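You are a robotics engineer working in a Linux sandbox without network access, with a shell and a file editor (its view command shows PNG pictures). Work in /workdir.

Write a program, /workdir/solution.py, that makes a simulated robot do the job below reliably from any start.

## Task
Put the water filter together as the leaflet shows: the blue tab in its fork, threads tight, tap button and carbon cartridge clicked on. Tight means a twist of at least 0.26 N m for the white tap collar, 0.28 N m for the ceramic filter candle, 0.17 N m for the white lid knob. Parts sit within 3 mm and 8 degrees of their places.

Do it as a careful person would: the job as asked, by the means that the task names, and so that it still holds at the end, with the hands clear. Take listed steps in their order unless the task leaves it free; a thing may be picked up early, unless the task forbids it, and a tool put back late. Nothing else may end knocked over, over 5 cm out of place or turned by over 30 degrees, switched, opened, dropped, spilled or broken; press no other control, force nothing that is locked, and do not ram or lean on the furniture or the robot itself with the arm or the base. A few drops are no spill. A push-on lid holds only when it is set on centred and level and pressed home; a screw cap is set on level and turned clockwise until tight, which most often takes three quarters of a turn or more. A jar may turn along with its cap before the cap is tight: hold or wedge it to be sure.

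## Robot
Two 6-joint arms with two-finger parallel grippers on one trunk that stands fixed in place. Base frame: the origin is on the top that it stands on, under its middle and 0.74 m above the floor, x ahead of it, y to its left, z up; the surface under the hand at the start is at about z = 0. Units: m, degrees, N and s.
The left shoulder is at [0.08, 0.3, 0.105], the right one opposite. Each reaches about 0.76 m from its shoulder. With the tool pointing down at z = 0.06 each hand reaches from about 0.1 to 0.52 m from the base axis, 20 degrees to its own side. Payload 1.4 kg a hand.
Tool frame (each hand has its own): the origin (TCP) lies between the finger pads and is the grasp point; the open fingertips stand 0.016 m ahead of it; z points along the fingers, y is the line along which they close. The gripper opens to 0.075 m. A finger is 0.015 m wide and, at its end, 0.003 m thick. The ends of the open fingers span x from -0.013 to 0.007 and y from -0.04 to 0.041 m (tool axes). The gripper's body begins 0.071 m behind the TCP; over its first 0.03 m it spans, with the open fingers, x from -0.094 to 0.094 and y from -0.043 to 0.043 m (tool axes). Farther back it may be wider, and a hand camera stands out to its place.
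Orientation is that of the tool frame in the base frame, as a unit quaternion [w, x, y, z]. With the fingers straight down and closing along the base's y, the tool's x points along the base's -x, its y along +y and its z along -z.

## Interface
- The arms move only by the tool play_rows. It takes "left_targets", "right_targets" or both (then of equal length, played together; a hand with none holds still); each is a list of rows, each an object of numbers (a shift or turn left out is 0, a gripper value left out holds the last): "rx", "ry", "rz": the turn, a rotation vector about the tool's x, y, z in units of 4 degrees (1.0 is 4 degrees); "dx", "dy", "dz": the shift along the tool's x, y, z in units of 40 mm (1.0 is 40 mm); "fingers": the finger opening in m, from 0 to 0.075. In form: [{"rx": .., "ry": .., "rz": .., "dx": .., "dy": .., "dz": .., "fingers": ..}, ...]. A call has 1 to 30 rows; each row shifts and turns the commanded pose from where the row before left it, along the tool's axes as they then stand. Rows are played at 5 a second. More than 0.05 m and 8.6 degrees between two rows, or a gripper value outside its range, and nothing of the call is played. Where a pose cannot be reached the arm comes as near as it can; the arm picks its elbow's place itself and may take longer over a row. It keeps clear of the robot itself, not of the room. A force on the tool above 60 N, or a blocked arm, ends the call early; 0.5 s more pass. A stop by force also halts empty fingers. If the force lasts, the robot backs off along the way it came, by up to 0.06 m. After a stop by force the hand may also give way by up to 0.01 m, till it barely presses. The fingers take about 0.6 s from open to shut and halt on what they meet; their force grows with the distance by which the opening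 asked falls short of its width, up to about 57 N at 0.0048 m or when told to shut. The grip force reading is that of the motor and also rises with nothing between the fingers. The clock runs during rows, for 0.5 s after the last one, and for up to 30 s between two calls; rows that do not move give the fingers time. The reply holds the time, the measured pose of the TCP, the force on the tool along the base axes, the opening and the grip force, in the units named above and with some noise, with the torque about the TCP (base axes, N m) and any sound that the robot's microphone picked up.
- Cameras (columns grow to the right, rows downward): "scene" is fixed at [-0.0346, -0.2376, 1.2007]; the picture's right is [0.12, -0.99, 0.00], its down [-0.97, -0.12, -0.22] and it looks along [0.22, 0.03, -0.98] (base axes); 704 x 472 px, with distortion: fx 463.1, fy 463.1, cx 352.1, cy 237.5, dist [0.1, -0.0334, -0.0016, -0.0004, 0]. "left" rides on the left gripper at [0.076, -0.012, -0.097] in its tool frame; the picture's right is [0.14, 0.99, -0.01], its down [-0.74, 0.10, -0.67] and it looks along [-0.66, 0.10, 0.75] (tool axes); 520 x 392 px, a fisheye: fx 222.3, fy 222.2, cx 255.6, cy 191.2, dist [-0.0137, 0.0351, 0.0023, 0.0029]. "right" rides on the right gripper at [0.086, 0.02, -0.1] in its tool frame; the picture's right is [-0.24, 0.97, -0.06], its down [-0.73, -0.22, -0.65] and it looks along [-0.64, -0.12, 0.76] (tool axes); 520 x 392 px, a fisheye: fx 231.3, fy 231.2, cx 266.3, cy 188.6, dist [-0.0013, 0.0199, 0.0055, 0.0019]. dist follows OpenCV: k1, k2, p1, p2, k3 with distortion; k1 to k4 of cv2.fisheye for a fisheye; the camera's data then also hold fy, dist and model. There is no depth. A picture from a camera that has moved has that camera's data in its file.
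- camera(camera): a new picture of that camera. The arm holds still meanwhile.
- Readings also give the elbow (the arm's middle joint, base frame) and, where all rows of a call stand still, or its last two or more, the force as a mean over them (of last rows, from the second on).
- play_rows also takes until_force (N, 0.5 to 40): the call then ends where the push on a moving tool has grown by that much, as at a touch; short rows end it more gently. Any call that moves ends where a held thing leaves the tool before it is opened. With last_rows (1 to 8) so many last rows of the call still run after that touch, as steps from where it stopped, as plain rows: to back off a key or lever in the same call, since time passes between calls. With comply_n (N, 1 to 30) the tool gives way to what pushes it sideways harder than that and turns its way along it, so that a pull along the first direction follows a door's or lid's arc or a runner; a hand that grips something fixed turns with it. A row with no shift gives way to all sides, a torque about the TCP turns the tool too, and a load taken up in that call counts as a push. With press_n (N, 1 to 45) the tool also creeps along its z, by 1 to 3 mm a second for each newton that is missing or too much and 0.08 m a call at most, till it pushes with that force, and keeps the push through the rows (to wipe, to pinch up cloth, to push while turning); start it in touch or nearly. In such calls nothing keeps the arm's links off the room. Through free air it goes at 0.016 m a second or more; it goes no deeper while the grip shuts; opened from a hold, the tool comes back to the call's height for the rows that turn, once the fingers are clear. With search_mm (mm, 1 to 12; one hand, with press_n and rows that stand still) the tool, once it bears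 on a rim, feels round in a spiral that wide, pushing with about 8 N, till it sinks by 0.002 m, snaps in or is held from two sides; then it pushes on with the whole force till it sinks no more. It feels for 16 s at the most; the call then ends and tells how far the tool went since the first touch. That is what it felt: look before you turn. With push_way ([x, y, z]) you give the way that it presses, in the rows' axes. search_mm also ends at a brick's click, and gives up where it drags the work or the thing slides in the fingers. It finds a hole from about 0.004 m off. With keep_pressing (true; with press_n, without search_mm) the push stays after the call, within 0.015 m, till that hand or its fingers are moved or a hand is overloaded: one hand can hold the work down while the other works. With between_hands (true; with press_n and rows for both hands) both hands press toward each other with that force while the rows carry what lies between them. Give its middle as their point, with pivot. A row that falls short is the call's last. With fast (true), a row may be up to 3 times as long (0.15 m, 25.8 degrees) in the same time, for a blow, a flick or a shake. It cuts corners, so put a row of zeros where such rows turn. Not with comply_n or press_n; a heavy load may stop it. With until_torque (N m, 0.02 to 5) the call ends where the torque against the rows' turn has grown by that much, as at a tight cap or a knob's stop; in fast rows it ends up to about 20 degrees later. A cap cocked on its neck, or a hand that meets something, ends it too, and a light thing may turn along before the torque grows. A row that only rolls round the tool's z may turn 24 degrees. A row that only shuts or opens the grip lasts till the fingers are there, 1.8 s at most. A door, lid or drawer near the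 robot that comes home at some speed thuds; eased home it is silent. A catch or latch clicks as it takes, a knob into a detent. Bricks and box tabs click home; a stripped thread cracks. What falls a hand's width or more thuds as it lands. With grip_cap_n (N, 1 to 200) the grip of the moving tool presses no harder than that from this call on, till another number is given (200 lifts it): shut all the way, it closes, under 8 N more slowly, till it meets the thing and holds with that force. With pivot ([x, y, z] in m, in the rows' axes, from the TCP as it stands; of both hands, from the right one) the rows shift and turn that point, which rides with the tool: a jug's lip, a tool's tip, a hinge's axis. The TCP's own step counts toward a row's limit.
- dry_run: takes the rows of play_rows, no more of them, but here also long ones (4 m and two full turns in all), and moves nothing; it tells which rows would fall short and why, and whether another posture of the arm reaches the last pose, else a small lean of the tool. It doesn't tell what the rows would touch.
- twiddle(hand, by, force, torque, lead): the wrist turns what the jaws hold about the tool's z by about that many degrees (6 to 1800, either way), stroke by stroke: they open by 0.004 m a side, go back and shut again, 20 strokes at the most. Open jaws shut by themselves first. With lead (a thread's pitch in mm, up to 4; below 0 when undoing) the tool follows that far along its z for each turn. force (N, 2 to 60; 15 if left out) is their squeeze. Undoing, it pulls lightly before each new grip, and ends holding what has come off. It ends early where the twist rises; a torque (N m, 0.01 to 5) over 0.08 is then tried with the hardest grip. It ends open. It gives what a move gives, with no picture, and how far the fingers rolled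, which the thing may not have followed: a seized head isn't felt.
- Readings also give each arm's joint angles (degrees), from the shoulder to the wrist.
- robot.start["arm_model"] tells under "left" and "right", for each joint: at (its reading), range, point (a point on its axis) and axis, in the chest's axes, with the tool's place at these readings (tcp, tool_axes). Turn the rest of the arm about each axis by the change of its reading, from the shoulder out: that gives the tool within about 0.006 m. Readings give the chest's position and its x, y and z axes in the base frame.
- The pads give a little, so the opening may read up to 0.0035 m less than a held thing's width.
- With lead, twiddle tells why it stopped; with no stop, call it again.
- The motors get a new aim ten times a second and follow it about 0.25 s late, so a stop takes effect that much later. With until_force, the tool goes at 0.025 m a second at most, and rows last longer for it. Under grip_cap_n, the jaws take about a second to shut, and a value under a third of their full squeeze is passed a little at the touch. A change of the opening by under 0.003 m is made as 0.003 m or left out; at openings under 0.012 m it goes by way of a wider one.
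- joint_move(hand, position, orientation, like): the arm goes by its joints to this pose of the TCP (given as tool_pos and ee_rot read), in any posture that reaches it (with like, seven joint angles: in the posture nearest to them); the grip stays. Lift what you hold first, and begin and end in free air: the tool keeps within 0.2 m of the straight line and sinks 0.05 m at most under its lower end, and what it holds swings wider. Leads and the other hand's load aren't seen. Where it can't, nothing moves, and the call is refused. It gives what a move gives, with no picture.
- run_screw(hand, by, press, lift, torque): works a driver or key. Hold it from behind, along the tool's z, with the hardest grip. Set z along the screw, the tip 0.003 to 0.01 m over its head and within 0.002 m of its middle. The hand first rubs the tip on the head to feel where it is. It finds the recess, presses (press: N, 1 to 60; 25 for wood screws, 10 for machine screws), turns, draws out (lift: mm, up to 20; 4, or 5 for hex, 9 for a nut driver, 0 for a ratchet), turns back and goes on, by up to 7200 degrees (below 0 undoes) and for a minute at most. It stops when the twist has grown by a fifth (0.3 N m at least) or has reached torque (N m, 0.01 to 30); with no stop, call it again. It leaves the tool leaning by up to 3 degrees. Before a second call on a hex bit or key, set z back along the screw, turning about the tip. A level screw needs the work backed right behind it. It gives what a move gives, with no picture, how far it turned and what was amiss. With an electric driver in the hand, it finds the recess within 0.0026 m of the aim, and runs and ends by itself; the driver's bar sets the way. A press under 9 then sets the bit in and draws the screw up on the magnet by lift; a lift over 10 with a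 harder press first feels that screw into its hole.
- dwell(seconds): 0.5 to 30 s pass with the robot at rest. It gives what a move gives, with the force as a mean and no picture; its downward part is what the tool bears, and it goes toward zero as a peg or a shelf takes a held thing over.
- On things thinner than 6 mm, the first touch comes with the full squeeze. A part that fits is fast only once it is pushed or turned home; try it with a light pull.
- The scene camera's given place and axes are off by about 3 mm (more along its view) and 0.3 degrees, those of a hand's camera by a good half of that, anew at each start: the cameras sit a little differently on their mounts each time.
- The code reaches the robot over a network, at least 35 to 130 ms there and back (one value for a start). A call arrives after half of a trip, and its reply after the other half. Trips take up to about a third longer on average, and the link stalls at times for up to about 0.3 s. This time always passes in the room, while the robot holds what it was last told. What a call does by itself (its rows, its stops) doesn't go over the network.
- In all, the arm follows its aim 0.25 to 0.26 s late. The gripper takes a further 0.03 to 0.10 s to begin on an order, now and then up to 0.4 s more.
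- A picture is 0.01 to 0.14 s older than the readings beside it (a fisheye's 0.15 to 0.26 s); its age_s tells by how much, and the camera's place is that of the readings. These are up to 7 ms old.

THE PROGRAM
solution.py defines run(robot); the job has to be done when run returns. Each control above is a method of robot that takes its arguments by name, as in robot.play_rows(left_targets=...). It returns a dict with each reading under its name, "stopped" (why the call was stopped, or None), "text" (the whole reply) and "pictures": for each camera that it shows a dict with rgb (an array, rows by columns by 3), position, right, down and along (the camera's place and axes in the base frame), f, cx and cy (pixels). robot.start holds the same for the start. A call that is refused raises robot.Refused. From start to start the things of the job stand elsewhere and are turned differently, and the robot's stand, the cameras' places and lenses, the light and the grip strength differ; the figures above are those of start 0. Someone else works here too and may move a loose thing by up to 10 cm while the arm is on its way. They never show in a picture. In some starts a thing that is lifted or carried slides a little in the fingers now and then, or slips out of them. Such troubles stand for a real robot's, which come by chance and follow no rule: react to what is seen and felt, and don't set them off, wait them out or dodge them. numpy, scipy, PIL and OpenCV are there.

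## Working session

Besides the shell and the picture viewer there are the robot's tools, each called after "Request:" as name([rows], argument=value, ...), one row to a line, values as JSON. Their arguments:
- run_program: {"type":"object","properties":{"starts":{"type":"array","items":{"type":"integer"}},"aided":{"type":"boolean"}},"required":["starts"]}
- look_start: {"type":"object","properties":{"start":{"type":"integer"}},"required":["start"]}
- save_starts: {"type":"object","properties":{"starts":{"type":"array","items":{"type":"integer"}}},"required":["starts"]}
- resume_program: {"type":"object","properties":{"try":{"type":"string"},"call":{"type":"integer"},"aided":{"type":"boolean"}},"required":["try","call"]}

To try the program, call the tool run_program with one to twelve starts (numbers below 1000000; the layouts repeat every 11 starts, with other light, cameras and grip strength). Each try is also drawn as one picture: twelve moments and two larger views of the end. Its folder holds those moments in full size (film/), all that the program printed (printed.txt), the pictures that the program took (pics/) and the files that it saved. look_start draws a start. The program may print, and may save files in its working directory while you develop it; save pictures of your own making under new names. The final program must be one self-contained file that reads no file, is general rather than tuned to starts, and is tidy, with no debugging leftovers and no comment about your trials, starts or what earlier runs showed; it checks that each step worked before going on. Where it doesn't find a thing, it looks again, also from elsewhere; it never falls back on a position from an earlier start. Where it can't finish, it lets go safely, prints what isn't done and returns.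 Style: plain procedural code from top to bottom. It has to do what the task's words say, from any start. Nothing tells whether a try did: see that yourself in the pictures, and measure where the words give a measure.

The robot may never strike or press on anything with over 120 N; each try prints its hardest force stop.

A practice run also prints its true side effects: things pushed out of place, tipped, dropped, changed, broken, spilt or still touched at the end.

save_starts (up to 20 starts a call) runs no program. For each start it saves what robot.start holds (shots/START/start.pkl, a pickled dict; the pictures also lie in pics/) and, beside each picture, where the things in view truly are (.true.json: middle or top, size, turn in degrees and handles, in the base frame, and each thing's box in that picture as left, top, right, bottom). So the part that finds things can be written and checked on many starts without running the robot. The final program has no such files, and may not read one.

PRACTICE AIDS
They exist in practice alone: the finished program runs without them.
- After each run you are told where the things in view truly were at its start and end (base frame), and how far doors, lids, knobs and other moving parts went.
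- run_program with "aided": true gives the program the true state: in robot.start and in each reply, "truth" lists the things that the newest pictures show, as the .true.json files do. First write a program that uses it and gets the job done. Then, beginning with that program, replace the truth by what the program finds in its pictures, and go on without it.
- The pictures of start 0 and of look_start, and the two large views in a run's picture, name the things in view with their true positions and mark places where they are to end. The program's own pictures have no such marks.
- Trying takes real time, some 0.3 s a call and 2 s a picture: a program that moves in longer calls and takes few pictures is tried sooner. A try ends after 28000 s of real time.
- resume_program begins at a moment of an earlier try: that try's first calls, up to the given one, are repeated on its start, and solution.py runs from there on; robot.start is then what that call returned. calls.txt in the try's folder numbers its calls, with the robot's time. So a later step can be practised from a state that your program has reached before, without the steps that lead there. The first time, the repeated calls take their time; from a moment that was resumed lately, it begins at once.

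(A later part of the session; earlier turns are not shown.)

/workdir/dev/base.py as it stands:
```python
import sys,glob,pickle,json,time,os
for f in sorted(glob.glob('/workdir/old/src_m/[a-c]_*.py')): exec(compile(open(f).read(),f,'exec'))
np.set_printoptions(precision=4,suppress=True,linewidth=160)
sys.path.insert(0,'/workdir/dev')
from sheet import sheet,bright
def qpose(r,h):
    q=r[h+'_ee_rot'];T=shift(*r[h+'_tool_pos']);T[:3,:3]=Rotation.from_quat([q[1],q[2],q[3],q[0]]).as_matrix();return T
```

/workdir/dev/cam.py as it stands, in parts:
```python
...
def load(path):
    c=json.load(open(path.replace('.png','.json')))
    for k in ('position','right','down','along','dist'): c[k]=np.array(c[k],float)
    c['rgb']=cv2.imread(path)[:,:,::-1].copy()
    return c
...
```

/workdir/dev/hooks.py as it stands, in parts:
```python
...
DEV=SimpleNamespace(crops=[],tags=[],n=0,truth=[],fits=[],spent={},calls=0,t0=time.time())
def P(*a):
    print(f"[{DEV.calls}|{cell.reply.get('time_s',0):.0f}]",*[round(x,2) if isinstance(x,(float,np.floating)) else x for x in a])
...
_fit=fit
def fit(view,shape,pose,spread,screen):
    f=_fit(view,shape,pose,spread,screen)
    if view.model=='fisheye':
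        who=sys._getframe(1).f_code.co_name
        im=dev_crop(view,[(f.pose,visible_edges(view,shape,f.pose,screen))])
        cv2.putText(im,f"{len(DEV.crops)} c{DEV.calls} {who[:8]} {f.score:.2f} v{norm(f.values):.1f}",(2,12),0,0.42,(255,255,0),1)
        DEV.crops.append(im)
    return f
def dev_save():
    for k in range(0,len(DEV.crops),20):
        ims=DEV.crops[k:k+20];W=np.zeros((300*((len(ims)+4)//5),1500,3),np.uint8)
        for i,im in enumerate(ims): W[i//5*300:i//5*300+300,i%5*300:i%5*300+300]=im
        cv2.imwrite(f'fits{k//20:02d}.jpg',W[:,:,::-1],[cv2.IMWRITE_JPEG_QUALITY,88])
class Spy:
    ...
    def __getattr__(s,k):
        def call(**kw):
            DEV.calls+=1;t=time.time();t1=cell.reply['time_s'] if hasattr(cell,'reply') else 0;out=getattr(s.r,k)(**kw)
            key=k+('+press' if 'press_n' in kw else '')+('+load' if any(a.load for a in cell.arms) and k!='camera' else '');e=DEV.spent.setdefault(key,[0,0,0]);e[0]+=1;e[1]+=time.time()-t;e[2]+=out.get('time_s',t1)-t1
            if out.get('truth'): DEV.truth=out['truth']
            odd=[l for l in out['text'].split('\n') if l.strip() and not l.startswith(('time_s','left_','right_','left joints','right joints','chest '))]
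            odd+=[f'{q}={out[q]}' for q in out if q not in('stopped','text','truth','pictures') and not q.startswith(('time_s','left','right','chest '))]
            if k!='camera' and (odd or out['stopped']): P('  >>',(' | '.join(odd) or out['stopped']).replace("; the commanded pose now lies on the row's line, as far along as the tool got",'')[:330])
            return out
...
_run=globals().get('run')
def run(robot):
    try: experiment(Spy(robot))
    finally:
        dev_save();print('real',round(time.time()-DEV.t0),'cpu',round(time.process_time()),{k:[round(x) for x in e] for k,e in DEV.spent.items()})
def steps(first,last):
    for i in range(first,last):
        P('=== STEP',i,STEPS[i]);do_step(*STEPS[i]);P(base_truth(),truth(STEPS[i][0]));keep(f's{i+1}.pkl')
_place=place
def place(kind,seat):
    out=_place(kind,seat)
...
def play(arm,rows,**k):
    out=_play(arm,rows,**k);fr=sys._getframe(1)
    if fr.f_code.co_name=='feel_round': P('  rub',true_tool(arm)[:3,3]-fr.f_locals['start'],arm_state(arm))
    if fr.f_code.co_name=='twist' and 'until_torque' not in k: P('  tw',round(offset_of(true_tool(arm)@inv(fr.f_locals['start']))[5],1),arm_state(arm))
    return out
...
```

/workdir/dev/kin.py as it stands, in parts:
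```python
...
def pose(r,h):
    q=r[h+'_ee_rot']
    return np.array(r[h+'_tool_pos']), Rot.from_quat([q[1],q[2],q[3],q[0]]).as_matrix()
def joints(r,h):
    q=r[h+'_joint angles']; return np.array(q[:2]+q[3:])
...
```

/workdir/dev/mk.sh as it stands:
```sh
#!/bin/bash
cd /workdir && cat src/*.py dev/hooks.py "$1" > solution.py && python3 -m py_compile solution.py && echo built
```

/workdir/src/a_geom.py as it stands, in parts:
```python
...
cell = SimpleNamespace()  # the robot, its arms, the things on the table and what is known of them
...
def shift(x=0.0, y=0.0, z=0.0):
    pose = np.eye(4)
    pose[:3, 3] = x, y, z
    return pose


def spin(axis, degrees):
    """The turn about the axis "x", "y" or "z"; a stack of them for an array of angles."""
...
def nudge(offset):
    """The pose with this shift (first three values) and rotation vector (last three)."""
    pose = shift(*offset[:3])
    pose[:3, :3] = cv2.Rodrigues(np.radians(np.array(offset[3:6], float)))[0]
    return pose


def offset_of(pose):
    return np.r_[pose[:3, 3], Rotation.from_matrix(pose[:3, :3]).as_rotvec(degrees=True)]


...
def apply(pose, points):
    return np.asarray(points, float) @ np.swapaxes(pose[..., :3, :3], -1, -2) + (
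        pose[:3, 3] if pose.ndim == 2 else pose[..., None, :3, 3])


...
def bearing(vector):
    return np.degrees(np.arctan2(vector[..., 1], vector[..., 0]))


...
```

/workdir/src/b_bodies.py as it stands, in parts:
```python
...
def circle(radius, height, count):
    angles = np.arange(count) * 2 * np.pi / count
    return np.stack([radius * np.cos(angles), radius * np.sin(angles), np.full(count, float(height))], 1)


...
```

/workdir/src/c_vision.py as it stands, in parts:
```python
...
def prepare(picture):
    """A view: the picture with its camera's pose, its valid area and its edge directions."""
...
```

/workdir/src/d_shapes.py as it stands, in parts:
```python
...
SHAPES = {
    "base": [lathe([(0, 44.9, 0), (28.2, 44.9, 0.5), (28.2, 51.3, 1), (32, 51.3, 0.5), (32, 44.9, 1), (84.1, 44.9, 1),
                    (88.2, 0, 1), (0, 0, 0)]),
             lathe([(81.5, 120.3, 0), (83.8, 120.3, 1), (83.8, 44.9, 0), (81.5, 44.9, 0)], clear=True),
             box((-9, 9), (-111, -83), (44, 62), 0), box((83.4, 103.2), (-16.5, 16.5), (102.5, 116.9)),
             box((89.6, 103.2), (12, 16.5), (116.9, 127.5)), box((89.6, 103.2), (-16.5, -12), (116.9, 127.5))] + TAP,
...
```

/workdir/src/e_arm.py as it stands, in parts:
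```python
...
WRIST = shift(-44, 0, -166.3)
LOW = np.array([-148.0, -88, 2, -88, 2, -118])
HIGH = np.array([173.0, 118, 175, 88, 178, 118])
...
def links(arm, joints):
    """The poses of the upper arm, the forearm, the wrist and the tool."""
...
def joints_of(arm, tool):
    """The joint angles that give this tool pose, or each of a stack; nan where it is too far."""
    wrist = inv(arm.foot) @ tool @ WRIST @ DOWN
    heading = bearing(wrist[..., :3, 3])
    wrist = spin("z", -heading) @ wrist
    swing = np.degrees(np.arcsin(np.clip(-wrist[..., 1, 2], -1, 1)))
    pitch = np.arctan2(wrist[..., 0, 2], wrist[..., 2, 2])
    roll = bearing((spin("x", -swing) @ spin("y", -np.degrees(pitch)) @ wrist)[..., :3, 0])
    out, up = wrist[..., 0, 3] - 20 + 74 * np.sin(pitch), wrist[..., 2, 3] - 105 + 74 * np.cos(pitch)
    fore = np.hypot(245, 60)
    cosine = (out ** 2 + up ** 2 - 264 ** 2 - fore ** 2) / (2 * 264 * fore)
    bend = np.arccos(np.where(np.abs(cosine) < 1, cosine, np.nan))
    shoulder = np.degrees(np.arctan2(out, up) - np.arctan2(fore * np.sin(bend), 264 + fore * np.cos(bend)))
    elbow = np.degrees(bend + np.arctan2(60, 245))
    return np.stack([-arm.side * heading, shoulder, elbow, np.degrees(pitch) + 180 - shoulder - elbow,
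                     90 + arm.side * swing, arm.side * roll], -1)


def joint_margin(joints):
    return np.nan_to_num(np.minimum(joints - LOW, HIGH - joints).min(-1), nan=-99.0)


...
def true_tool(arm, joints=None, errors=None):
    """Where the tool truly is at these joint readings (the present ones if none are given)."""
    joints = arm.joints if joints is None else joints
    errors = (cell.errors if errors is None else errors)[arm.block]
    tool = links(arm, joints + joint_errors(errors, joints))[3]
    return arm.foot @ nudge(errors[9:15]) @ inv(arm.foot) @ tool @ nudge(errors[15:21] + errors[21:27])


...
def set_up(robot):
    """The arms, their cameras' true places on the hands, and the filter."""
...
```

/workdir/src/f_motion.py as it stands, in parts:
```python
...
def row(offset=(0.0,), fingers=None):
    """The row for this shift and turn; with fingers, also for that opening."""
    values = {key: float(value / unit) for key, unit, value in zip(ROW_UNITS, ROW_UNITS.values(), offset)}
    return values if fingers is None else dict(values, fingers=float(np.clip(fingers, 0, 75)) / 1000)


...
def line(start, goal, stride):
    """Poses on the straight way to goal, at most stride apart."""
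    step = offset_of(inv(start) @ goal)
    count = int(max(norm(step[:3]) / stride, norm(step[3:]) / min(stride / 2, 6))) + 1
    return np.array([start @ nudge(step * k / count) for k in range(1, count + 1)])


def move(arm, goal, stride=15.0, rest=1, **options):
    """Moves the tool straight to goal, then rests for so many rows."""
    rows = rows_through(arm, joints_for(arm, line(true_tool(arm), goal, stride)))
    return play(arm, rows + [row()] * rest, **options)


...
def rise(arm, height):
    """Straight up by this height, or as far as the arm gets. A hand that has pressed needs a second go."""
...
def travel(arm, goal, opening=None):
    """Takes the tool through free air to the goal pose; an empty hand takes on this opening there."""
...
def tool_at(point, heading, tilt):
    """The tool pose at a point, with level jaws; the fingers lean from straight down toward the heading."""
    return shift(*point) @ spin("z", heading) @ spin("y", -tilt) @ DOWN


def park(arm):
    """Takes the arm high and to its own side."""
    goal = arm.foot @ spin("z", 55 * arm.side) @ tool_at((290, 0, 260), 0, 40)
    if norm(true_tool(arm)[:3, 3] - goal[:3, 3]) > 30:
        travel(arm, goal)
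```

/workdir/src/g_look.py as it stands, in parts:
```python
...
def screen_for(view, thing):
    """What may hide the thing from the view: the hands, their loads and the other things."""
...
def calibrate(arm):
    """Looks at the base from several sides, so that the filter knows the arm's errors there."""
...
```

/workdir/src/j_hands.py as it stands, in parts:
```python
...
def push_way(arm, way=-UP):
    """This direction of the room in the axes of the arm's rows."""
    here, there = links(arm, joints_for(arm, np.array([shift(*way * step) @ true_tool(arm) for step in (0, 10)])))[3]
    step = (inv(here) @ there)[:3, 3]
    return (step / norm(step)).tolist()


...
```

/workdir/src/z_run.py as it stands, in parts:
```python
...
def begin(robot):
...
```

View /tmp/z.png

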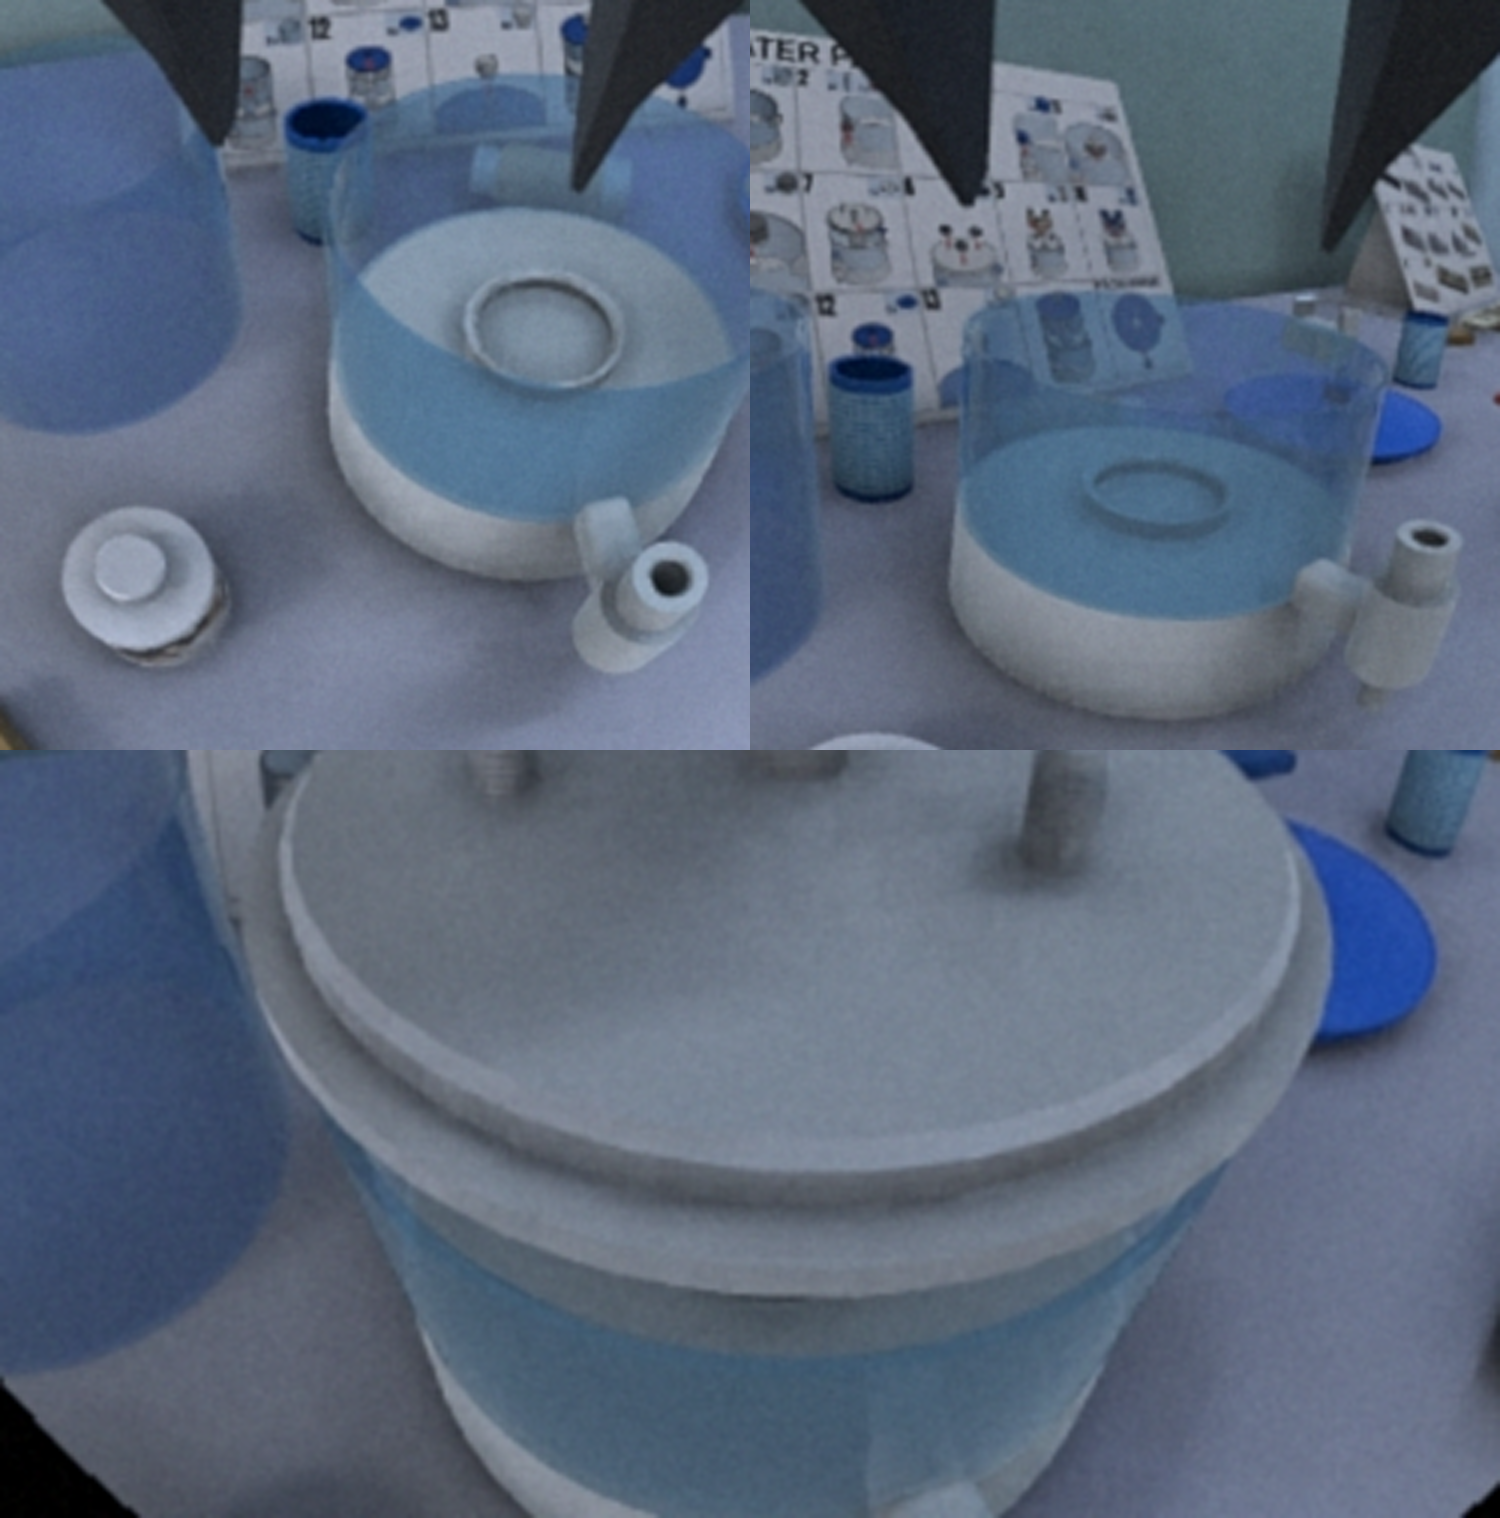

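```bash
cd /workdir && cat dev/bundle.py dev/par.py dev/shapes0.py | cut -c1-220; cat runs/029_start1/pics/011_left.json; head -30 runs/029_start1/calls.txt | cut -c1-100; python3 - <<'E'
import json,glob
for n in (0,1,2,4,7):
    t=json.load(open(glob.glob(f'/workdir/shots/{n}/pics/*scene.true.json')[0]))
    t=t if isinstance(t,list) else t.get('things',t)
    seen=set()
    print(n,[(x['name'].split()[-1],[round(v*1000,1) for v in x['size']]) for x in t if not (x['name'] in seen or seen.add(x['name']))])
E
```

```text
exec(open('/workdir/dev/base.py').read());exec(open('/workdir/dev/shapes0.py').read())
from scipy.spatial.transform import Rotation
def tool_from_cam(pic,given): 
    return prepare(pic)['pose']@inv(given)
def scene_edges(v,objs,shapes,grip,T,maxd=0.45):
    out=[]
    for k,(n,P,s) in enumerate(objs):
        d=norm(P[:3,3]-v['pose'][:3,3])
        if d>maxd or apply(inv(v['pose']),P[:3,3])[2]<0.02: continue
        scr=[(grip,T,1.0)]+[(shapes[m],Q,s) for j,(m,Q,s) in enumerate(objs) if j!=k and norm(Q[:3,3]-v['pose'][:3,3])<d+0.05 and m in('base','deck','sleeve','lid','mineral','spindle')]
        p,w,g=visible_edges(v,shapes[n],P,s,scr)
        out.append((k,p,w,g))
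    return out
def cam_fit(v,T,objs,shapes,grip,sig=(5,3.0),maxd=0.45):
    E=scene_edges(v,objs,shapes,grip,T,maxd)
    if not E: return None
    p=np.concatenate([apply(objs[k][1],p) for k,p,w,g in E]);w=np.concatenate([w@objs[k][1][:3,:3].T for k,p,w,g in E]);g=np.concatenate([e[3] for e in E])
    err=lambda x: shift(*(x[:3]*sig[0]*MM))@turn(*(x[3:]*sig[1]))
    x,C,sc=search(v,(p,w,g),lambda x:T@inv(err(x))@inv(T),6,8)
    return err(x),C,sc,len(p)
def crop(v,P,p,w,size=380,margin=8):
    px=project(v,P,p,w)[0];ok=sample(v['valid'],px[None])[0]>0
    if ok.sum()<3: return np.zeros((size,size,3),np.uint8)
    px=px[ok]
    c=(px.max(0)+px.min(0))/2;r=(px.max(0)-px.min(0)).max()/2+margin;z=size/2/r
    M=np.array([[-z,0,z*c[0]+size/2],[0,-z,z*c[1]+size/2]])
    im=cv2.warpAffine(np.clip(v['rgb']*190,0,255).astype(np.uint8),M,(size,size),flags=cv2.INTER_CUBIC)
    for u in px@M[:,:2].T+M[:,2]: cv2.circle(im,tuple(np.round(u*8).astype(int).tolist()),9,(255,0,0),-1,cv2.LINE_AA,3)
    return im
PAR=dict(
 washer=dict(R=17,r=6,h=5,c=6.8),
 seal=dict(R=15,r=11,h=5),
 button=dict(R=13.5,h=14.5,H=18,m=17),
 collar=dict(R=15.5,r=5,h=20),
 sleeve=dict(R=23,r=20,h=69,b1=62,b0=4),
 carbon=dict(R=27.3,h=29,t=25,e=26.5,b=6),
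 mineral=dict(R=27.3,H=40,rb=12,rt=10.5,hb=38.5,h=29,b1=25,b0=5),
 spindle=dict(H=61,rt=3.3,r=5,hc=59,f1=37,f0=34,R=9.5,r0=5.5),
 lid=dict(H=47,rt=2.6,r=3.8,hc=45.8,hb=34,rb=12.5,h0=20,R=87,e1=12,e0=8),
 deck=dict(H=45,rp=8,h=20,r1=80,r2=79,h2=19,e1=14,e0=9,R=87,sr=47,s0=5,sh=37,st=4,sc=36,tx=111,ty=11,t1=14,t0=10),
 tank=dict(R=84,r=81,h=116),
 base=dict(R=84,Rf=85,Rb=87,r=81,f=45,s0=28,s1=32,sh=50,H=120,d=124,tb=5.5,tn=10.5,th=90,ts=68,tR=15.5,t0=35,fx0=84,fx1=104,fy=17,fi=12,fz0=104,fz1=116,fz2=129,px=90),
 knob=dict(R=17,rt=13,H=30,e1=27,e0=17,r=12),
 candle=dict(R=19,b=16,s=72,rs=13,hs=79,rc=12.5,H=93,ri=5.5),
)
STUDS=(60,180,300)
def build(n,p):
    g=type('o',(),p)
    if n=='washer': return [lathe([(g.c,g.h,.5),(g.R,g.h,1),(g.R,0,1),(g.r,0,1),(g.r,g.h-.8,0)])]
    if n=='seal': return [lathe([(g.r,g.h,1),(g.R,g.h,1),(g.R,0,1),(g.r,0,1)])]
    if n=='button': return [lathe([(0,g.H,0),(7,g.m,0),(g.R,g.h,1),(g.R,0,1),(0,0,0)])]
    if n=='collar': return [lathe([(g.r,g.h,1),(g.R,g.h,1),(g.R,0,1),(g.r,0,0)])]
    if n=='sleeve': return [lathe([(g.r,g.h,1),(g.R,g.h,1),(g.R,g.b1,1),(g.R,g.b0,1),(g.R,0,1),(g.r,0,0)])]
    if n=='carbon': return [lathe([(0,g.h,0),(g.t,g.h,.5),(g.R,g.e,0),(g.R,g.b,1),(g.R,0,1),(0,0,0)])]
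    if n=='mineral': return [lathe([(0,g.H,0),(g.rt,g.H,.5),(g.rb,g.hb,.5),(g.rb,g.h,.5),(g.R,g.h,1),(g.R,g.b1,1),(g.R,g.b0,1),(g.R,0,1),(0,0,0)])]
    if n=='spindle': return [lathe([(0,g.H,0),(g.rt,g.H,1),(g.r,g.hc,1),(g.r,g.f1,1),(g.R,g.f1,1),(g.R,g.f0,1),(g.r0,g.f0,0),(g.r0,0,1),(0,0,0)])]
    if n=='lid': return [lathe([(0,g.H,0),(g.rt,g.H,1),(g.r,g.hc,0),(g.r,g.hb,1),(g.rb,g.hb,1),(g.rb,g.h0,1),(g.R,g.e1,1),(g.R,g.e0,1),(80,g.e0,0),(80,0,0),(0,0,0)])]
    if n=='deck': return [lathe([(0,g.H,0),(g.rp,g.H,1),(g.rp,g.h,1),(g.r2,g.h,1),(g.r1,g.h2,0),(g.r1,g.e1,.5),(g.R,g.e1,1),(g.R,g.e0,1),(80,g.e0,0),(80,0,0),(0,0,0)]),box((84,g.tx),(-g.ty,g.ty),(g.t0,g.t1))]+[lathe([(0,
    if n=='tank': return [lathe([(g.r,g.h,1),(g.R,g.h,1),(g.R,0,1),(g.r,0,0)],clear=True)]
    if n=='base': return [lathe([(0,g.f,0),(g.s0,g.f,1),(g.s0,g.sh,1),(g.s1,g.sh,1),(g.s1,g.f,1),(g.Rf,g.f,1),(g.Rb,0,1),(0,0,0)]),lathe([(g.r,g.H,1),(g.R,g.H,1),(g.R,g.f,0),(g.r,g.f,0)],clear=True),
        lathe([(g.tb,g.th,1),(g.tn,g.th,1),(g.tn,g.ts,1),(g.tR,g.ts,1),(g.tR,g.t0,1),(g.tb,g.t0,0)],0,-g.d),box((g.fx0,g.fx1),(-g.fy,g.fy),(g.fz0,g.fz1))]+[box((g.px,g.fx1),(s*g.fi,s*g.fy),(g.fz1,g.fz2)) for s in(1,-1)]
    if n=='knob': return [lathe([(0,g.H,0),(g.rt,g.H,.5),(g.R,g.e1,1),(g.R,g.e0,1),(g.r,g.e0,0),(g.r,0,1),(0,0,0)])]
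    if n=='candle': return [lathe([(0,g.H,0),(g.rc,g.H,1),(g.rc,g.hs,1),(g.rs,g.hs,0),(g.R,g.s,0),(g.R,g.b,1),(g.R,0,1),(g.ri,0,1),(g.ri,10,0),(0,10,0)])]
# name -> list of (profile, x, y, clear)
PROF={
 'washer':[([(6.5,5,1),(17,5,1),(17,0,1),(6,0,1)],0,0,False)],
 'seal':[([(11,5,1),(15,5,1),(15,0,1),(11,0,1)],0,0,False)],
 'button':[([(0,18,0),(7,17,0),(13.5,14.5,1),(13.5,0,1),(0,0,0)],0,0,False)],
 'collar':[([(5,20,1),(15.5,20,1),(15.5,0,1),(5,0,0)],0,0,False)],
 'sleeve':[([(20,69,1),(23,69,1),(23,62,1),(23,6,1),(23,0,1),(20,0,0)],0,0,False)],
 'carbon':[([(0,29,0),(25,29,0.3),(27.3,26.5,0.3),(27.3,6,1),(27.3,0,1),(0,0,0)],0,0,False)],
 'mineral':[([(0,40,0),(11,40,.5),(12,38.5,1),(12,29,1),(27.3,29,1),(27.3,25,1),(27.3,5,1),(27.3,0,1),(0,0,0)],0,0,False)],
 'spindle':[([(0,61,0),(3.3,61,1),(5,59,1),(5,37,1),(9.5,37,1),(9.5,34,1),(5.5,34,0),(5.5,0,1),(0,0,0)],0,0,False)],
 'lid':[([(0,47,0),(3,47,.5),(3.8,46,.5),(3.8,34,1),(12.5,34,1),(12.5,20,1),(87,12,1),(87,8,1),(80,8,0),(80,0,.5),(0,0,0)],0,0,False)],
 'deck':[([(0,45,0),(8,45,1),(8,20,1),(80,20,1),(80,14,.5),(87,14,1),(87,9,1),(80,9,0),(80,0,.5),(0,0,0)],0,0,False)],
 'tank':[([(81,116,1),(84,116,1),(84,0,1),(81,0,0)],0,0,True)],
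 'base':[([(0,45,0),(28,45,1),(28,50,1),(32,50,1),(32,45,1),(84,45,1),(84,0,1),(0,0,0)],0,0,False),([(81,120,1),(84,120,1),(84,45,0),(81,45,0)],0,0,True),
   ([(5.5,88,1),(10.5,88,1),(10.5,68,1),(15.5,68,1),(15.5,30,1),(5.5,30,0)],0,-126.5,False)],
}
NAMES={'filter base':'base','red tap seal':'seal','tap spindle':'spindle','mineral stone cartridge':'mineral','candle deck':'deck','black rubber washer':'washer','blue mesh sleeve':'sleeve','clear upper tank':'tank','blu
def mk(n,P=PROF): return [lathe(*b) for b in P[n]]
def truepose(t):
    n=NAMES[t['name']];c=np.array(t['centre']);z=(t['foot_top_z'][0]+t['foot_top_z'][1]+2*c[2])/4-t['size'][2]/2
    T=shift(c[0],c[1],t['foot_top_z'][0])@turn(z=t['yaw'])
    if n=='base': s=t['size'][1]/0.226;T=T@shift(-0.0115*s,0.029*s)
    if n=='deck': s=t['size'][1]/0.174;T=T@shift(-0.012*s,0)
    return T
def overlay(view,items,z=2):
    im=cv2.resize(np.clip(view['rgb']*170,0,255).astype(np.uint8),None,fx=z,fy=z,interpolation=cv2.INTER_CUBIC)
    for px,col in items:
        for u in px: cv2.circle(im,tuple(np.round(((u+.5)*z-.5)*8).astype(int).tolist()),max(4,z*2),col,-1,cv2.LINE_AA,3)
    return im
{"position": [0.2648, 0.0403, 0.2218], "right": [0.6113, 0.7887, -0.066], "down": [0.2988, -0.1528, 0.942], "along": [0.7328, -0.5955, -0.329], "f": 231.0, "cx": 259.6, "cy": 200.9, "fy": 230.8, "dist": [-0.0483, 0.0291, 0.0072, 0.0023], "model": "fisheye", "age_s": 0.206}1 1.3 s play_rows
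2 2.1 s play_rows
3 6.1 s play_rows
4 10.1 s play_rows
5 10.2 s camera
6 34.5 s play_rows
7 40.1 s play_rows
8 40.2 s camera
9 42.6 s play_rows
10 42.6 s camera
11 45.8 s play_rows
12 45.9 s camera
13 48.2 s play_rows
14 48.2 s camera
15 50.1 s play_rows
16 50.2 s camera
17 55.0 s play_rows
18 55.1 s camera
19 57.4 s play_rows
20 58.8 s play_rows
21 60.0 s play_rows
22 64.1 s play_rows
23 64.2 s camera
24 65.7 s play_rows
25 65.8 s camera
26 67.3 s play_rows
27 67.3 s camera
28 70.8 s play_rows
29 72.6 s play_rows
30 75.4 s play_rows
0 [('base', [191.0, 226.0, 129.0]), ('seal', [30.0, 30.0, 5.0]), ('spindle', [19.0, 19.0, 61.0]), ('cartridge', [54.0, 54.0, 40.0]), ('deck', [198.0, 174.0, 45.0]), ('washer', [34.0, 34.0, 5.0]), ('sleeve', [46.0, 46.0, 69.0]), ('tank', [168.0, 168.0, 116.0]), ('lid', [174.0, 174.0, 47.0]), ('collar', [31.0, 31.0, 20.0]), ('button', [27.0, 27.0, 18.0]), ('cartridge', [54.0, 54.0, 29.0])]
1 [('base', [191.0, 226.0, 129.0]), ('seal', [30.0, 30.0, 5.0]), ('spindle', [19.0, 19.0, 61.0]), ('cartridge', [55.0, 55.0, 40.0]), ('deck', [198.0, 174.0, 45.0]), ('washer', [34.0, 34.0, 5.0]), ('sleeve', [46.0, 46.0, 69.0]), ('tank', [168.0, 168.0, 116.0]), ('lid', [174.0, 174.0, 47.0]), ('collar', [31.0, 31.0, 20.0]), ('button', [27.0, 27.0, 18.0]), ('cartridge', [55.0, 55.0, 29.0])]
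2 [('base', [171.0, 203.0, 116.0]), ('seal', [27.0, 27.0, 5.0]), ('spindle', [17.0, 17.0, 55.0]), ('cartridge', [49.0, 49.0, 36.0]), ('deck', [178.0, 156.0, 40.0]), ('washer', [30.0, 30.0, 5.0]), ('sleeve', [41.0, 41.0, 62.0]), ('tank', [151.0, 151.0, 104.0]), ('lid', [156.0, 156.0, 42.0]), ('collar', [28.0, 28.0, 18.0]), ('button', [24.0, 24.0, 16.0]), ('cartridge', [49.0, 49.0, 26.0])]
4 [('base', [183.0, 217.0, 124.0]), ('seal', [29.0, 29.0, 5.0]), ('spindle', [18.0, 18.0, 58.0]), ('cartridge', [52.0, 52.0, 38.0]), ('deck', [190.0, 167.0, 43.0]), ('washer', [32.0, 32.0, 5.0]), ('sleeve', [44.0, 44.0, 66.0]), ('tank', [161.0, 161.0, 112.0]), ('lid', [167.0, 167.0, 45.0]), ('collar', [30.0, 30.0, 20.0]), ('button', [26.0, 26.0, 17.0]), ('cartridge', [52.0, 52.0, 28.0])]
7 [('base', [186.0, 221.0, 126.0]), ('seal', [29.0, 29.0, 5.0]), ('spindle', [18.0, 18.0, 59.0]), ('cartridge', [53.0, 53.0, 39.0]), ('deck', [193.0, 170.0, 44.0]), ('washer', [33.0, 33.0, 5.0]), ('sleeve', [45.0, 45.0, 67.0]), ('tank', [163.0, 163.0, 113.0]), ('lid', [170.0, 170.0, 46.0]), ('collar', [31.0, 31.0, 20.0]), ('button', [27.0, 27.0, 17.0]), ('cartridge', [53.0, 53.0, 29.0])]
```

```bash
cd /workdir && python3 - <<'E'
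def sub(path,old,new,cnt=1):
    s=open(path).read(); assert old in s,(path,old); open(path,'w').write(s.replace(old,new,cnt))
sub('src/e_arm.py','''LOW = np.array([-148.0, -88, 2, -88, 2, -118])''','''LOW = np.array([-148.0, -88, 28, -88, 2, -118])  # the elbow is kept short of stretched''')
sub('src/e_arm.py','''or each of a stack; nan where it is too far."""''','''or each of a stack; a stretched elbow where it is too far."""''')
sub('src/e_arm.py','''np.arccos(np.where(np.abs(cosine) < 1, cosine, np.nan))''','''np.arccos(np.clip(cosine, -1, 1))''')
sub('src/e_arm.py','''np.nan_to_num(np.minimum(joints - LOW, HIGH - joints).min(-1), nan=-99.0)''','''np.minimum(joints - LOW, HIGH - joints).min(-1)''')
sub('dev/hooks.py','''def run(robot):
    try: experiment(Spy(robot))
    finally:
        dev_save();''','''def run(robot):
    import traceback
    real=sys.stdout;sys.stdout=open('log.txt','w',buffering=1)
    try: experiment(Spy(robot))
    except Exception as e:
        traceback.print_exc(file=sys.stdout);print(repr(e)[:100],file=real)
    finally:
        pickle.dump(DEV.fits,open('fits.pkl','wb'))
        dev_save();''')
sub('dev/hooks.py','''        DEV.crops.append(im)
''','''        DEV.crops.append(im)
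        DEV.fits.append(dict(call=DEV.calls,pic=DEV.n,cam=view.pose.copy(),shape=shape,pose=pose,spread=spread,screen=screen,found=f,who=sys._getframe(2).f_code.co_name if who=='best_fit' else who,truth=DEV.truth))
''')
sub('dev/hooks.py','''            if out.get('truth'): DEV.truth=out['truth']
''','''            if out.get('truth'): DEV.truth=out['truth']
            DEV.n+=k=='camera'
''')
s=open('dev/hooks.py').read()+'''for _k,_s in SHAPES.items():
    for _i,_b in enumerate(_s): _b['id']=(_k,_i)
'''
open('dev/hooks.py','w').write(s)
E
cat > exp/e24.py <<'E'
def experiment(robot):
    set_up(robot);cell.clutter=[]
    np.set_printoptions(precision=2)
    for arm in cell.arms:
        rise(arm,60)
        travel(arm,tool_at((400,120*arm.side,200),-25*arm.side,35 if arm.side>0 else 62))
        q0=arm.joints.copy();q=q0.copy();st=np.array([.08,.08,.08,.25,.25,.25])
        for d in [8]+[-1]*12+[1]*12:
            q2=q+d*st
            play(arm,[row(offset_of(inv(links(arm,q)[3])@links(arm,q2)[3]))]);q=q2
            P(arm.name,((q-q0)/st)[0],arm.joints-q,arm.joints-q0)
        for k in range(2):
            play(arm,[row()]*5);P('rest',arm.joints-q)
        park(arm)
E
dev/mk.sh exp/e24.py
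```

```text
built
```

Request:
run_program(starts=[1,4], aided=true)

```text
start 1: the program ran to its end; ended at 59 s after 60 calls; force stops 0; side effects: none; picture: runs/030_start1/film.png
truly, at the start (base frame, m): filter base middle [0.375, -0.085, 0.055], turned -92.0 degrees; red tap seal middle [0.402, -0.522, -0.007], turned -153.0 degrees; tap spindle middle [0.152, 0.049, 0.021], turned 112.0 degrees; mineral stone cartridge middle [0.315, 0.079, 0.011], turned -59.0 degrees; candle deck middle [0.494, 0.333, 0.013], turned -74.0 degrees; black rubber washer middle [0.318, -0.426, -0.007], turned -156.0 degrees; blue mesh sleeve middle [0.539, 0.001, 0.025], turned -160.0 degrees; black rubber washer middle [0.121, 0.121, -0.007], turned 76.0 degrees; blue mesh sleeve middle [0.228, -0.465, 0.025], turned 158.0 degrees; black rubber washer middle [0.189, -0.243, -0.007], turned 2.0 degrees; blue mesh sleeve middle [0.496, -0.498, 0.025], turned 3.0 degrees; clear upper tank middle [0.477, 0.133, 0.049], turned -70.0 degrees; blue filter lid middle [0.481, -0.332, 0.014], turned -141.0 degrees; white tap collar middle [0.118, 0.215, 0.001], turned 51.0 degrees; blue tap button middle [0.26, 0.262, 0.0], turned -105.0 degrees; black carbon cartridge middle [0.263, 0.35, 0.005], turned 139.0 degrees
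truly, at the end (base frame, m): filter base middle [0.375, -0.085, 0.055], turned -92.0 degrees; red tap seal middle [0.402, -0.522, -0.007], turned -153.0 degrees; tap spindle middle [0.152, 0.049, 0.021], turned 112.0 degrees; mineral stone cartridge middle [0.315, 0.079, 0.011], turned -59.0 degrees; candle deck middle [0.494, 0.333, 0.013], turned -74.0 degrees; black rubber washer middle [0.318, -0.426, -0.007], turned -156.0 degrees; blue mesh sleeve middle [0.539, 0.001, 0.025], turned -160.0 degrees; black rubber washer middle [0.121, 0.121, -0.007], turned 76.0 degrees; blue mesh sleeve middle [0.228, -0.465, 0.025], turned 158.0 degrees; black rubber washer middle [0.189, -0.243, -0.007], turned 2.0 degrees; blue mesh sleeve middle [0.496, -0.498, 0.025], turned 3.0 degrees; clear upper tank middle [0.477, 0.133, 0.049], turned -70.0 degrees; blue filter lid middle [0.481, -0.332, 0.014], turned -141.0 degrees; white tap collar middle [0.118, 0.215, 0.001], turned 51.0 degrees; blue tap button middle [0.26, 0.262, 0.0], turned -105.0 degrees; black carbon cartridge middle [0.263, 0.35, 0.005], turned 139.0 degrees

start 4: the program ran to its end; ended at 62 s after 60 calls; force stops 0; side effects: none; picture: runs/030_start4/film.png
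truly, at the start (base frame, m): filter base middle [0.347, 0.131, 0.055], turned -91.0 degrees; red tap seal middle [0.23, 0.504, -0.004], turned 157.0 degrees; tap spindle middle [0.261, 0.635, 0.023], turned -12.0 degrees; mineral stone cartridge middle [0.386, 0.461, 0.013], turned 180.0 degrees; candle deck middle [0.445, -0.06, 0.015], turned -18.0 degrees; black rubber washer middle [0.121, -0.127, -0.004], turned -165.0 degrees; blue mesh sleeve middle [0.159, 0.54, 0.027], turned 58.0 degrees; black rubber washer middle [0.188, 0.046, -0.004], turned 137.0 degrees; blue mesh sleeve middle [0.239, -0.233, 0.027], turned -94.0 degrees; black rubber washer middle [0.352, -0.317, -0.004], turned -153.0 degrees; blue mesh sleeve middle [0.628, -0.153, 0.027], turned -40.0 degrees; clear upper tank middle [0.484, 0.375, 0.049], turned -87.0 degrees; blue filter lid middle [0.441, 0.624, 0.016], turned -83.0 degrees; white tap collar middle [0.361, 0.4, 0.003], turned 71.0 degrees; blue tap button middle [0.232, 0.315, 0.002], turned 1.0 degrees; black carbon cartridge middle [0.343, 0.344, 0.008], turned 21.0 degrees
truly, at the end (base frame, m): filter base middle [0.347, 0.131, 0.055], turned -91.0 degrees; red tap seal middle [0.23, 0.504, -0.004], turned 157.0 degrees; mineral stone cartridge middle [0.386, 0.461, 0.013], turned 180.0 degrees; candle deck middle [0.445, -0.06, 0.015], turned -18.0 degrees; black rubber washer middle [0.121, -0.127, -0.004], turned -165.0 degrees; blue mesh sleeve middle [0.159, 0.54, 0.027], turned 58.0 degrees; black rubber washer middle [0.188, 0.046, -0.004], turned 137.0 degrees; blue mesh sleeve middle [0.239, -0.233, 0.027], turned -94.0 degrees; black rubber washer middle [0.352, -0.317, -0.004], turned -153.0 degrees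; blue mesh sleeve middle [0.628, -0.153, 0.027], turned -40.0 degrees; clear upper tank middle [0.484, 0.375, 0.049], turned -87.0 degrees; blue filter lid middle [0.441, 0.624, 0.016], turned -83.0 degrees; white tap collar middle [0.361, 0.4, 0.003], turned 71.0 degrees; blue tap button middle [0.232, 0.315, 0.002], turned 1.0 degrees; black carbon cartridge middle [0.343, 0.344, 0.008], turned 21.0 degrees; ceramic filter candle middle [0.516, 0.197, 0.012], turned -2.0 degrees
```

```bash
cd /workdir && python3 - <<'E'
import re,numpy as np,cv2
W=np.full((900,1500,3),255,np.uint8)
for r,(st,arm) in enumerate([(1,'left'),(1,'right'),(4,'left'),(4,'right')]):
    rows=[[float(x) for x in re.findall(r'-?\d+\.\d*',l.split(arm)[1])] for l in open(f'runs/030_start{st}/log.txt') if f'] {arm}' in l]
    a=np.array(rows);s=np.array([.08,.08,.08,.25,.25,.25])
    print(st,arm,'lag at + end',a[0,1:7],'- end',a[12,1:7],'+ end',a[-1,1:7])
    for j in range(6):
        x=a[:,0];y=a[:,7+j]/s[j];y=y-y[0]+8
        p=np.stack([j*250+80+x*14,r*225+150-y*14],1).astype(np.int32)
        cv2.line(W,(j*250+80-56,r*225+150+56),(j*250+80+112,r*225+150-112),(200,200,200))
        cv2.polylines(W,[p],False,(255,0,0),1)
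        for q in p: cv2.circle(W,tuple(q.tolist()),2,(0,0,255),-1)
cv2.imwrite('/tmp/z.png',W)
E
grep rest runs/030_start1/log.txt; sed -n 1,14p runs/030_start1/log.txt
```

```text
1 left lag at + end [-0.11 -0.05 -0.31  0.1  -0.04 -0.09] - end [-0.01  0.51 -1.22  0.94 -0.02  0.03] + end [-0.11  0.38 -1.24  0.8   0.12 -0.22]
1 right lag at + end [ 0.33 -0.2   0.09 -0.28  0.23 -0.19] - end [ 0.36 -0.03 -0.12 -0.07  0.57  0.28] + end [ 0.41  0.05 -0.09 -0.31  0.65  0.03]
4 left lag at + end [ 0.04 -0.44  0.33 -0.52  0.47  0.26] - end [-0.15 -0.15 -0.08  0.25  0.19  0.28] + end [ 0.04 -0.49  0.4  -0.56  0.4   0.01]
4 right lag at + end [ 0.04 -0.25  0.28 -0.67  0.23 -0.26] - end [ 0.1  -0.09 -0.    0.01  0.17  0.16] + end [-0.02 -0.34  0.39 -0.56 -0.05 -0.39]
[28|24] rest [-0.11  0.38 -1.24  0.8   0.12 -0.22]
[29|26] rest [-0.11  0.38 -1.24  0.8   0.12 -0.22]
[58|54] rest [ 0.36  0.11 -0.17 -0.17  0.44  0.01]
[59|56] rest [ 0.36  0.11 -0.17 -0.17  0.44  0.01]
[3|4] left 8.0 [-0.11 -0.05 -0.31  0.1  -0.04 -0.09] [0.53 0.59 0.33 2.1  1.96 1.91]
[4|5] left 7.0 [-0.09  0.08 -0.47  0.39  0.11  0.12] [0.47 0.64 0.09 2.14 1.86 1.87]
[5|6] left 6.0 [-0.02  0.06 -0.35  0.36  0.34 -0.02] [0.46 0.54 0.13 1.86 1.84 1.48]
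[6|6] left 5.0 [ 0.17  0.26 -0.84  0.69  0.6   0.19] [ 0.57  0.66 -0.44  1.94  1.85  1.44]
[7|7] left 4.0 [ 0.19  0.19 -0.66  0.56  0.63  0.15] [ 0.51  0.51 -0.34  1.56  1.63  1.15]
[8|8] left 3.0 [ 0.04  0.2  -0.73  0.68  0.49  0.24] [ 0.28  0.44 -0.49  1.43  1.24  0.99]
[9|9] left 2.0 [ 0.17  0.47 -1.33  1.02  0.58  0.33] [ 0.33  0.63 -1.17  1.52  1.08  0.83]
[10|10] left 1.0 [ 0.02  0.18 -0.74  0.6   0.22  0.36] [ 0.1   0.26 -0.66  0.85  0.47  0.61]
[11|10] left 0.0 [ 0.19  0.28 -0.85  0.93  0.54  0.28] [ 0.19  0.28 -0.85  0.93  0.54  0.28]
[12|11] left -1.0 [ 0.22  0.45 -1.22  1.06  0.67  0.14] [ 0.14  0.37 -1.3   0.81  0.42 -0.11]
[13|12] left -2.0 [ 0.13  0.45 -1.    0.73  0.34  0.23] [-0.03  0.29 -1.16  0.23 -0.16 -0.27]
[14|13] left -3.0 [ 0.13  0.45 -1.12  1.02  0.49  0.05] [-0.11  0.21 -1.36  0.27 -0.26 -0.7 ]
[15|14] left -4.0 [-0.01  0.51 -1.22  0.94 -0.02  0.03] [-0.33  0.19 -1.54 -0.06 -1.02 -0.97]
[16|14] left -3.0 [ 0.09  0.33 -0.84  0.49  0.05 -0.03] [-0.15  0.09 -1.08 -0.26 -0.7  -0.78]
```

View /tmp/z.png

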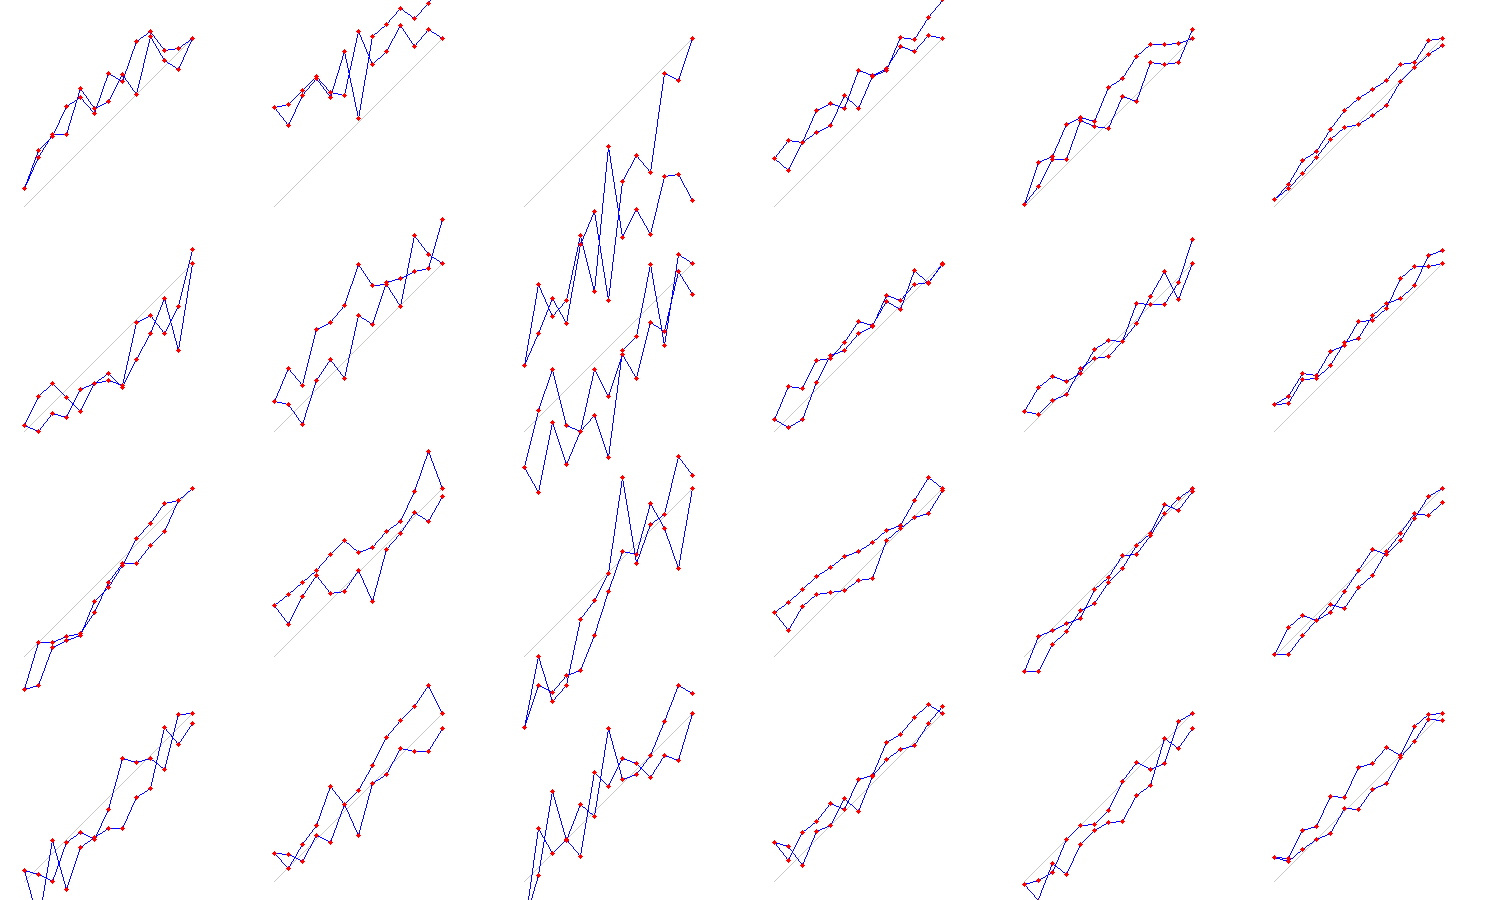

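```bash
cd /workdir && cat > exp/e25.py <<'E'
def experiment(robot):
    begin(robot);arm=cell.arms[0];calibrate(arm)
    middle=cell.base.pose[:3,3];h=bearing(middle-arm.foot[:3,3])
    g=tool_at(apply(shift(*middle)@spin('z',h),(-10,0,150)),h,20)
    travel(arm,shift(z=20)@g);move(arm,g)
    rec=[];cmd=np.eye(4)
    W=np.array([push_way(arm,w) for w in np.eye(3)])
    seq=[(0,0,0)]*2+[(.6,0,0)]*6+[(-.6,0,0)]*6+[(0,.6,0)]*6+[(0,-.6,0)]*6+[(0,0,-1.5)]*6+[(0,0,1.5)]*6
    for d in seq:
        off=np.r_[np.array(d)@W,0,0,0];cmd=cmd@nudge(off)
        play(arm,[row(off),row()])
        pic=cell.robot.camera(camera=arm.name)['pictures'][arm.name];v=prepare(pic);raw=v.pose.copy();v.arm=arm;v.pose=true_tool(arm)@arm.mount
        f=_fit(v,cell.base.face,cell.base.pose,[4,4,4,2,2,2],screen_for(v,cell.base))
        rec.append(dict(cmd=cmd,read=arm.read,q=cell.reply['left_joint angles'],cam=raw@inv(arm.bracket),seen=cell.base.pose@inv(f.pose)@v.pose@inv(arm.mount),est=true_tool(arm),score=f.score))
    pickle.dump((rec,arm),open('rec.pkl','wb'))
E
dev/mk.sh exp/e25.py
```

```text
built
```

Request:
run_program(starts=[1], aided=true)

```text
start 1: the program ran to its end; ended at 49 s after 16 calls; force stops 0; side effects: none; picture: runs/031_start1/film.png
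truly, at the start (base frame, m): filter base middle [0.375, -0.085, 0.055], turned -92.0 degrees; red tap seal middle [0.402, -0.522, -0.007], turned -153.0 degrees; tap spindle middle [0.152, 0.049, 0.021], turned 112.0 degrees; mineral stone cartridge middle [0.315, 0.079, 0.011], turned -59.0 degrees; candle deck middle [0.494, 0.333, 0.013], turned -74.0 degrees; black rubber washer middle [0.318, -0.426, -0.007], turned -156.0 degrees; blue mesh sleeve middle [0.539, 0.001, 0.025], turned -160.0 degrees; black rubber washer middle [0.121, 0.121, -0.007], turned 76.0 degrees; blue mesh sleeve middle [0.228, -0.465, 0.025], turned 158.0 degrees; black rubber washer middle [0.189, -0.243, -0.007], turned 2.0 degrees; blue mesh sleeve middle [0.496, -0.498, 0.025], turned 3.0 degrees; clear upper tank middle [0.477, 0.133, 0.049], turned -70.0 degrees; blue filter lid middle [0.481, -0.332, 0.014], turned -141.0 degrees; white tap collar middle [0.118, 0.215, 0.001], turned 51.0 degrees; blue tap button middle [0.26, 0.262, 0.0], turned -105.0 degrees; black carbon cartridge middle [0.263, 0.35, 0.005], turned 139.0 degrees
truly, at the end (base frame, m): filter base middle [0.375, -0.085, 0.055], turned -92.0 degrees; red tap seal middle [0.402, -0.522, -0.007], turned -153.0 degrees; tap spindle middle [0.152, 0.049, 0.021], turned 112.0 degrees; mineral stone cartridge middle [0.315, 0.079, 0.011], turned -59.0 degrees; candle deck middle [0.494, 0.333, 0.013], turned -74.0 degrees; black rubber washer middle [0.318, -0.426, -0.007], turned -156.0 degrees; blue mesh sleeve middle [0.539, 0.001, 0.025], turned -160.0 degrees; black rubber washer middle [0.121, 0.121, -0.007], turned 76.0 degrees; blue mesh sleeve middle [0.228, -0.465, 0.025], turned 158.0 degrees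; black rubber washer middle [0.189, -0.243, -0.007], turned 2.0 degrees; blue mesh sleeve middle [0.496, -0.498, 0.025], turned 3.0 degrees; clear upper tank middle [0.477, 0.133, 0.049], turned -70.0 degrees; blue filter lid middle [0.481, -0.332, 0.014], turned -141.0 degrees; white tap collar middle [0.118, 0.215, 0.001], turned 51.0 degrees; black carbon cartridge middle [0.263, 0.35, 0.005], turned 139.0 degrees; ceramic filter candle middle [0.154, -0.406, 0.009], turned -76.0 degrees
Trouble('the left arm does not reach there')
```

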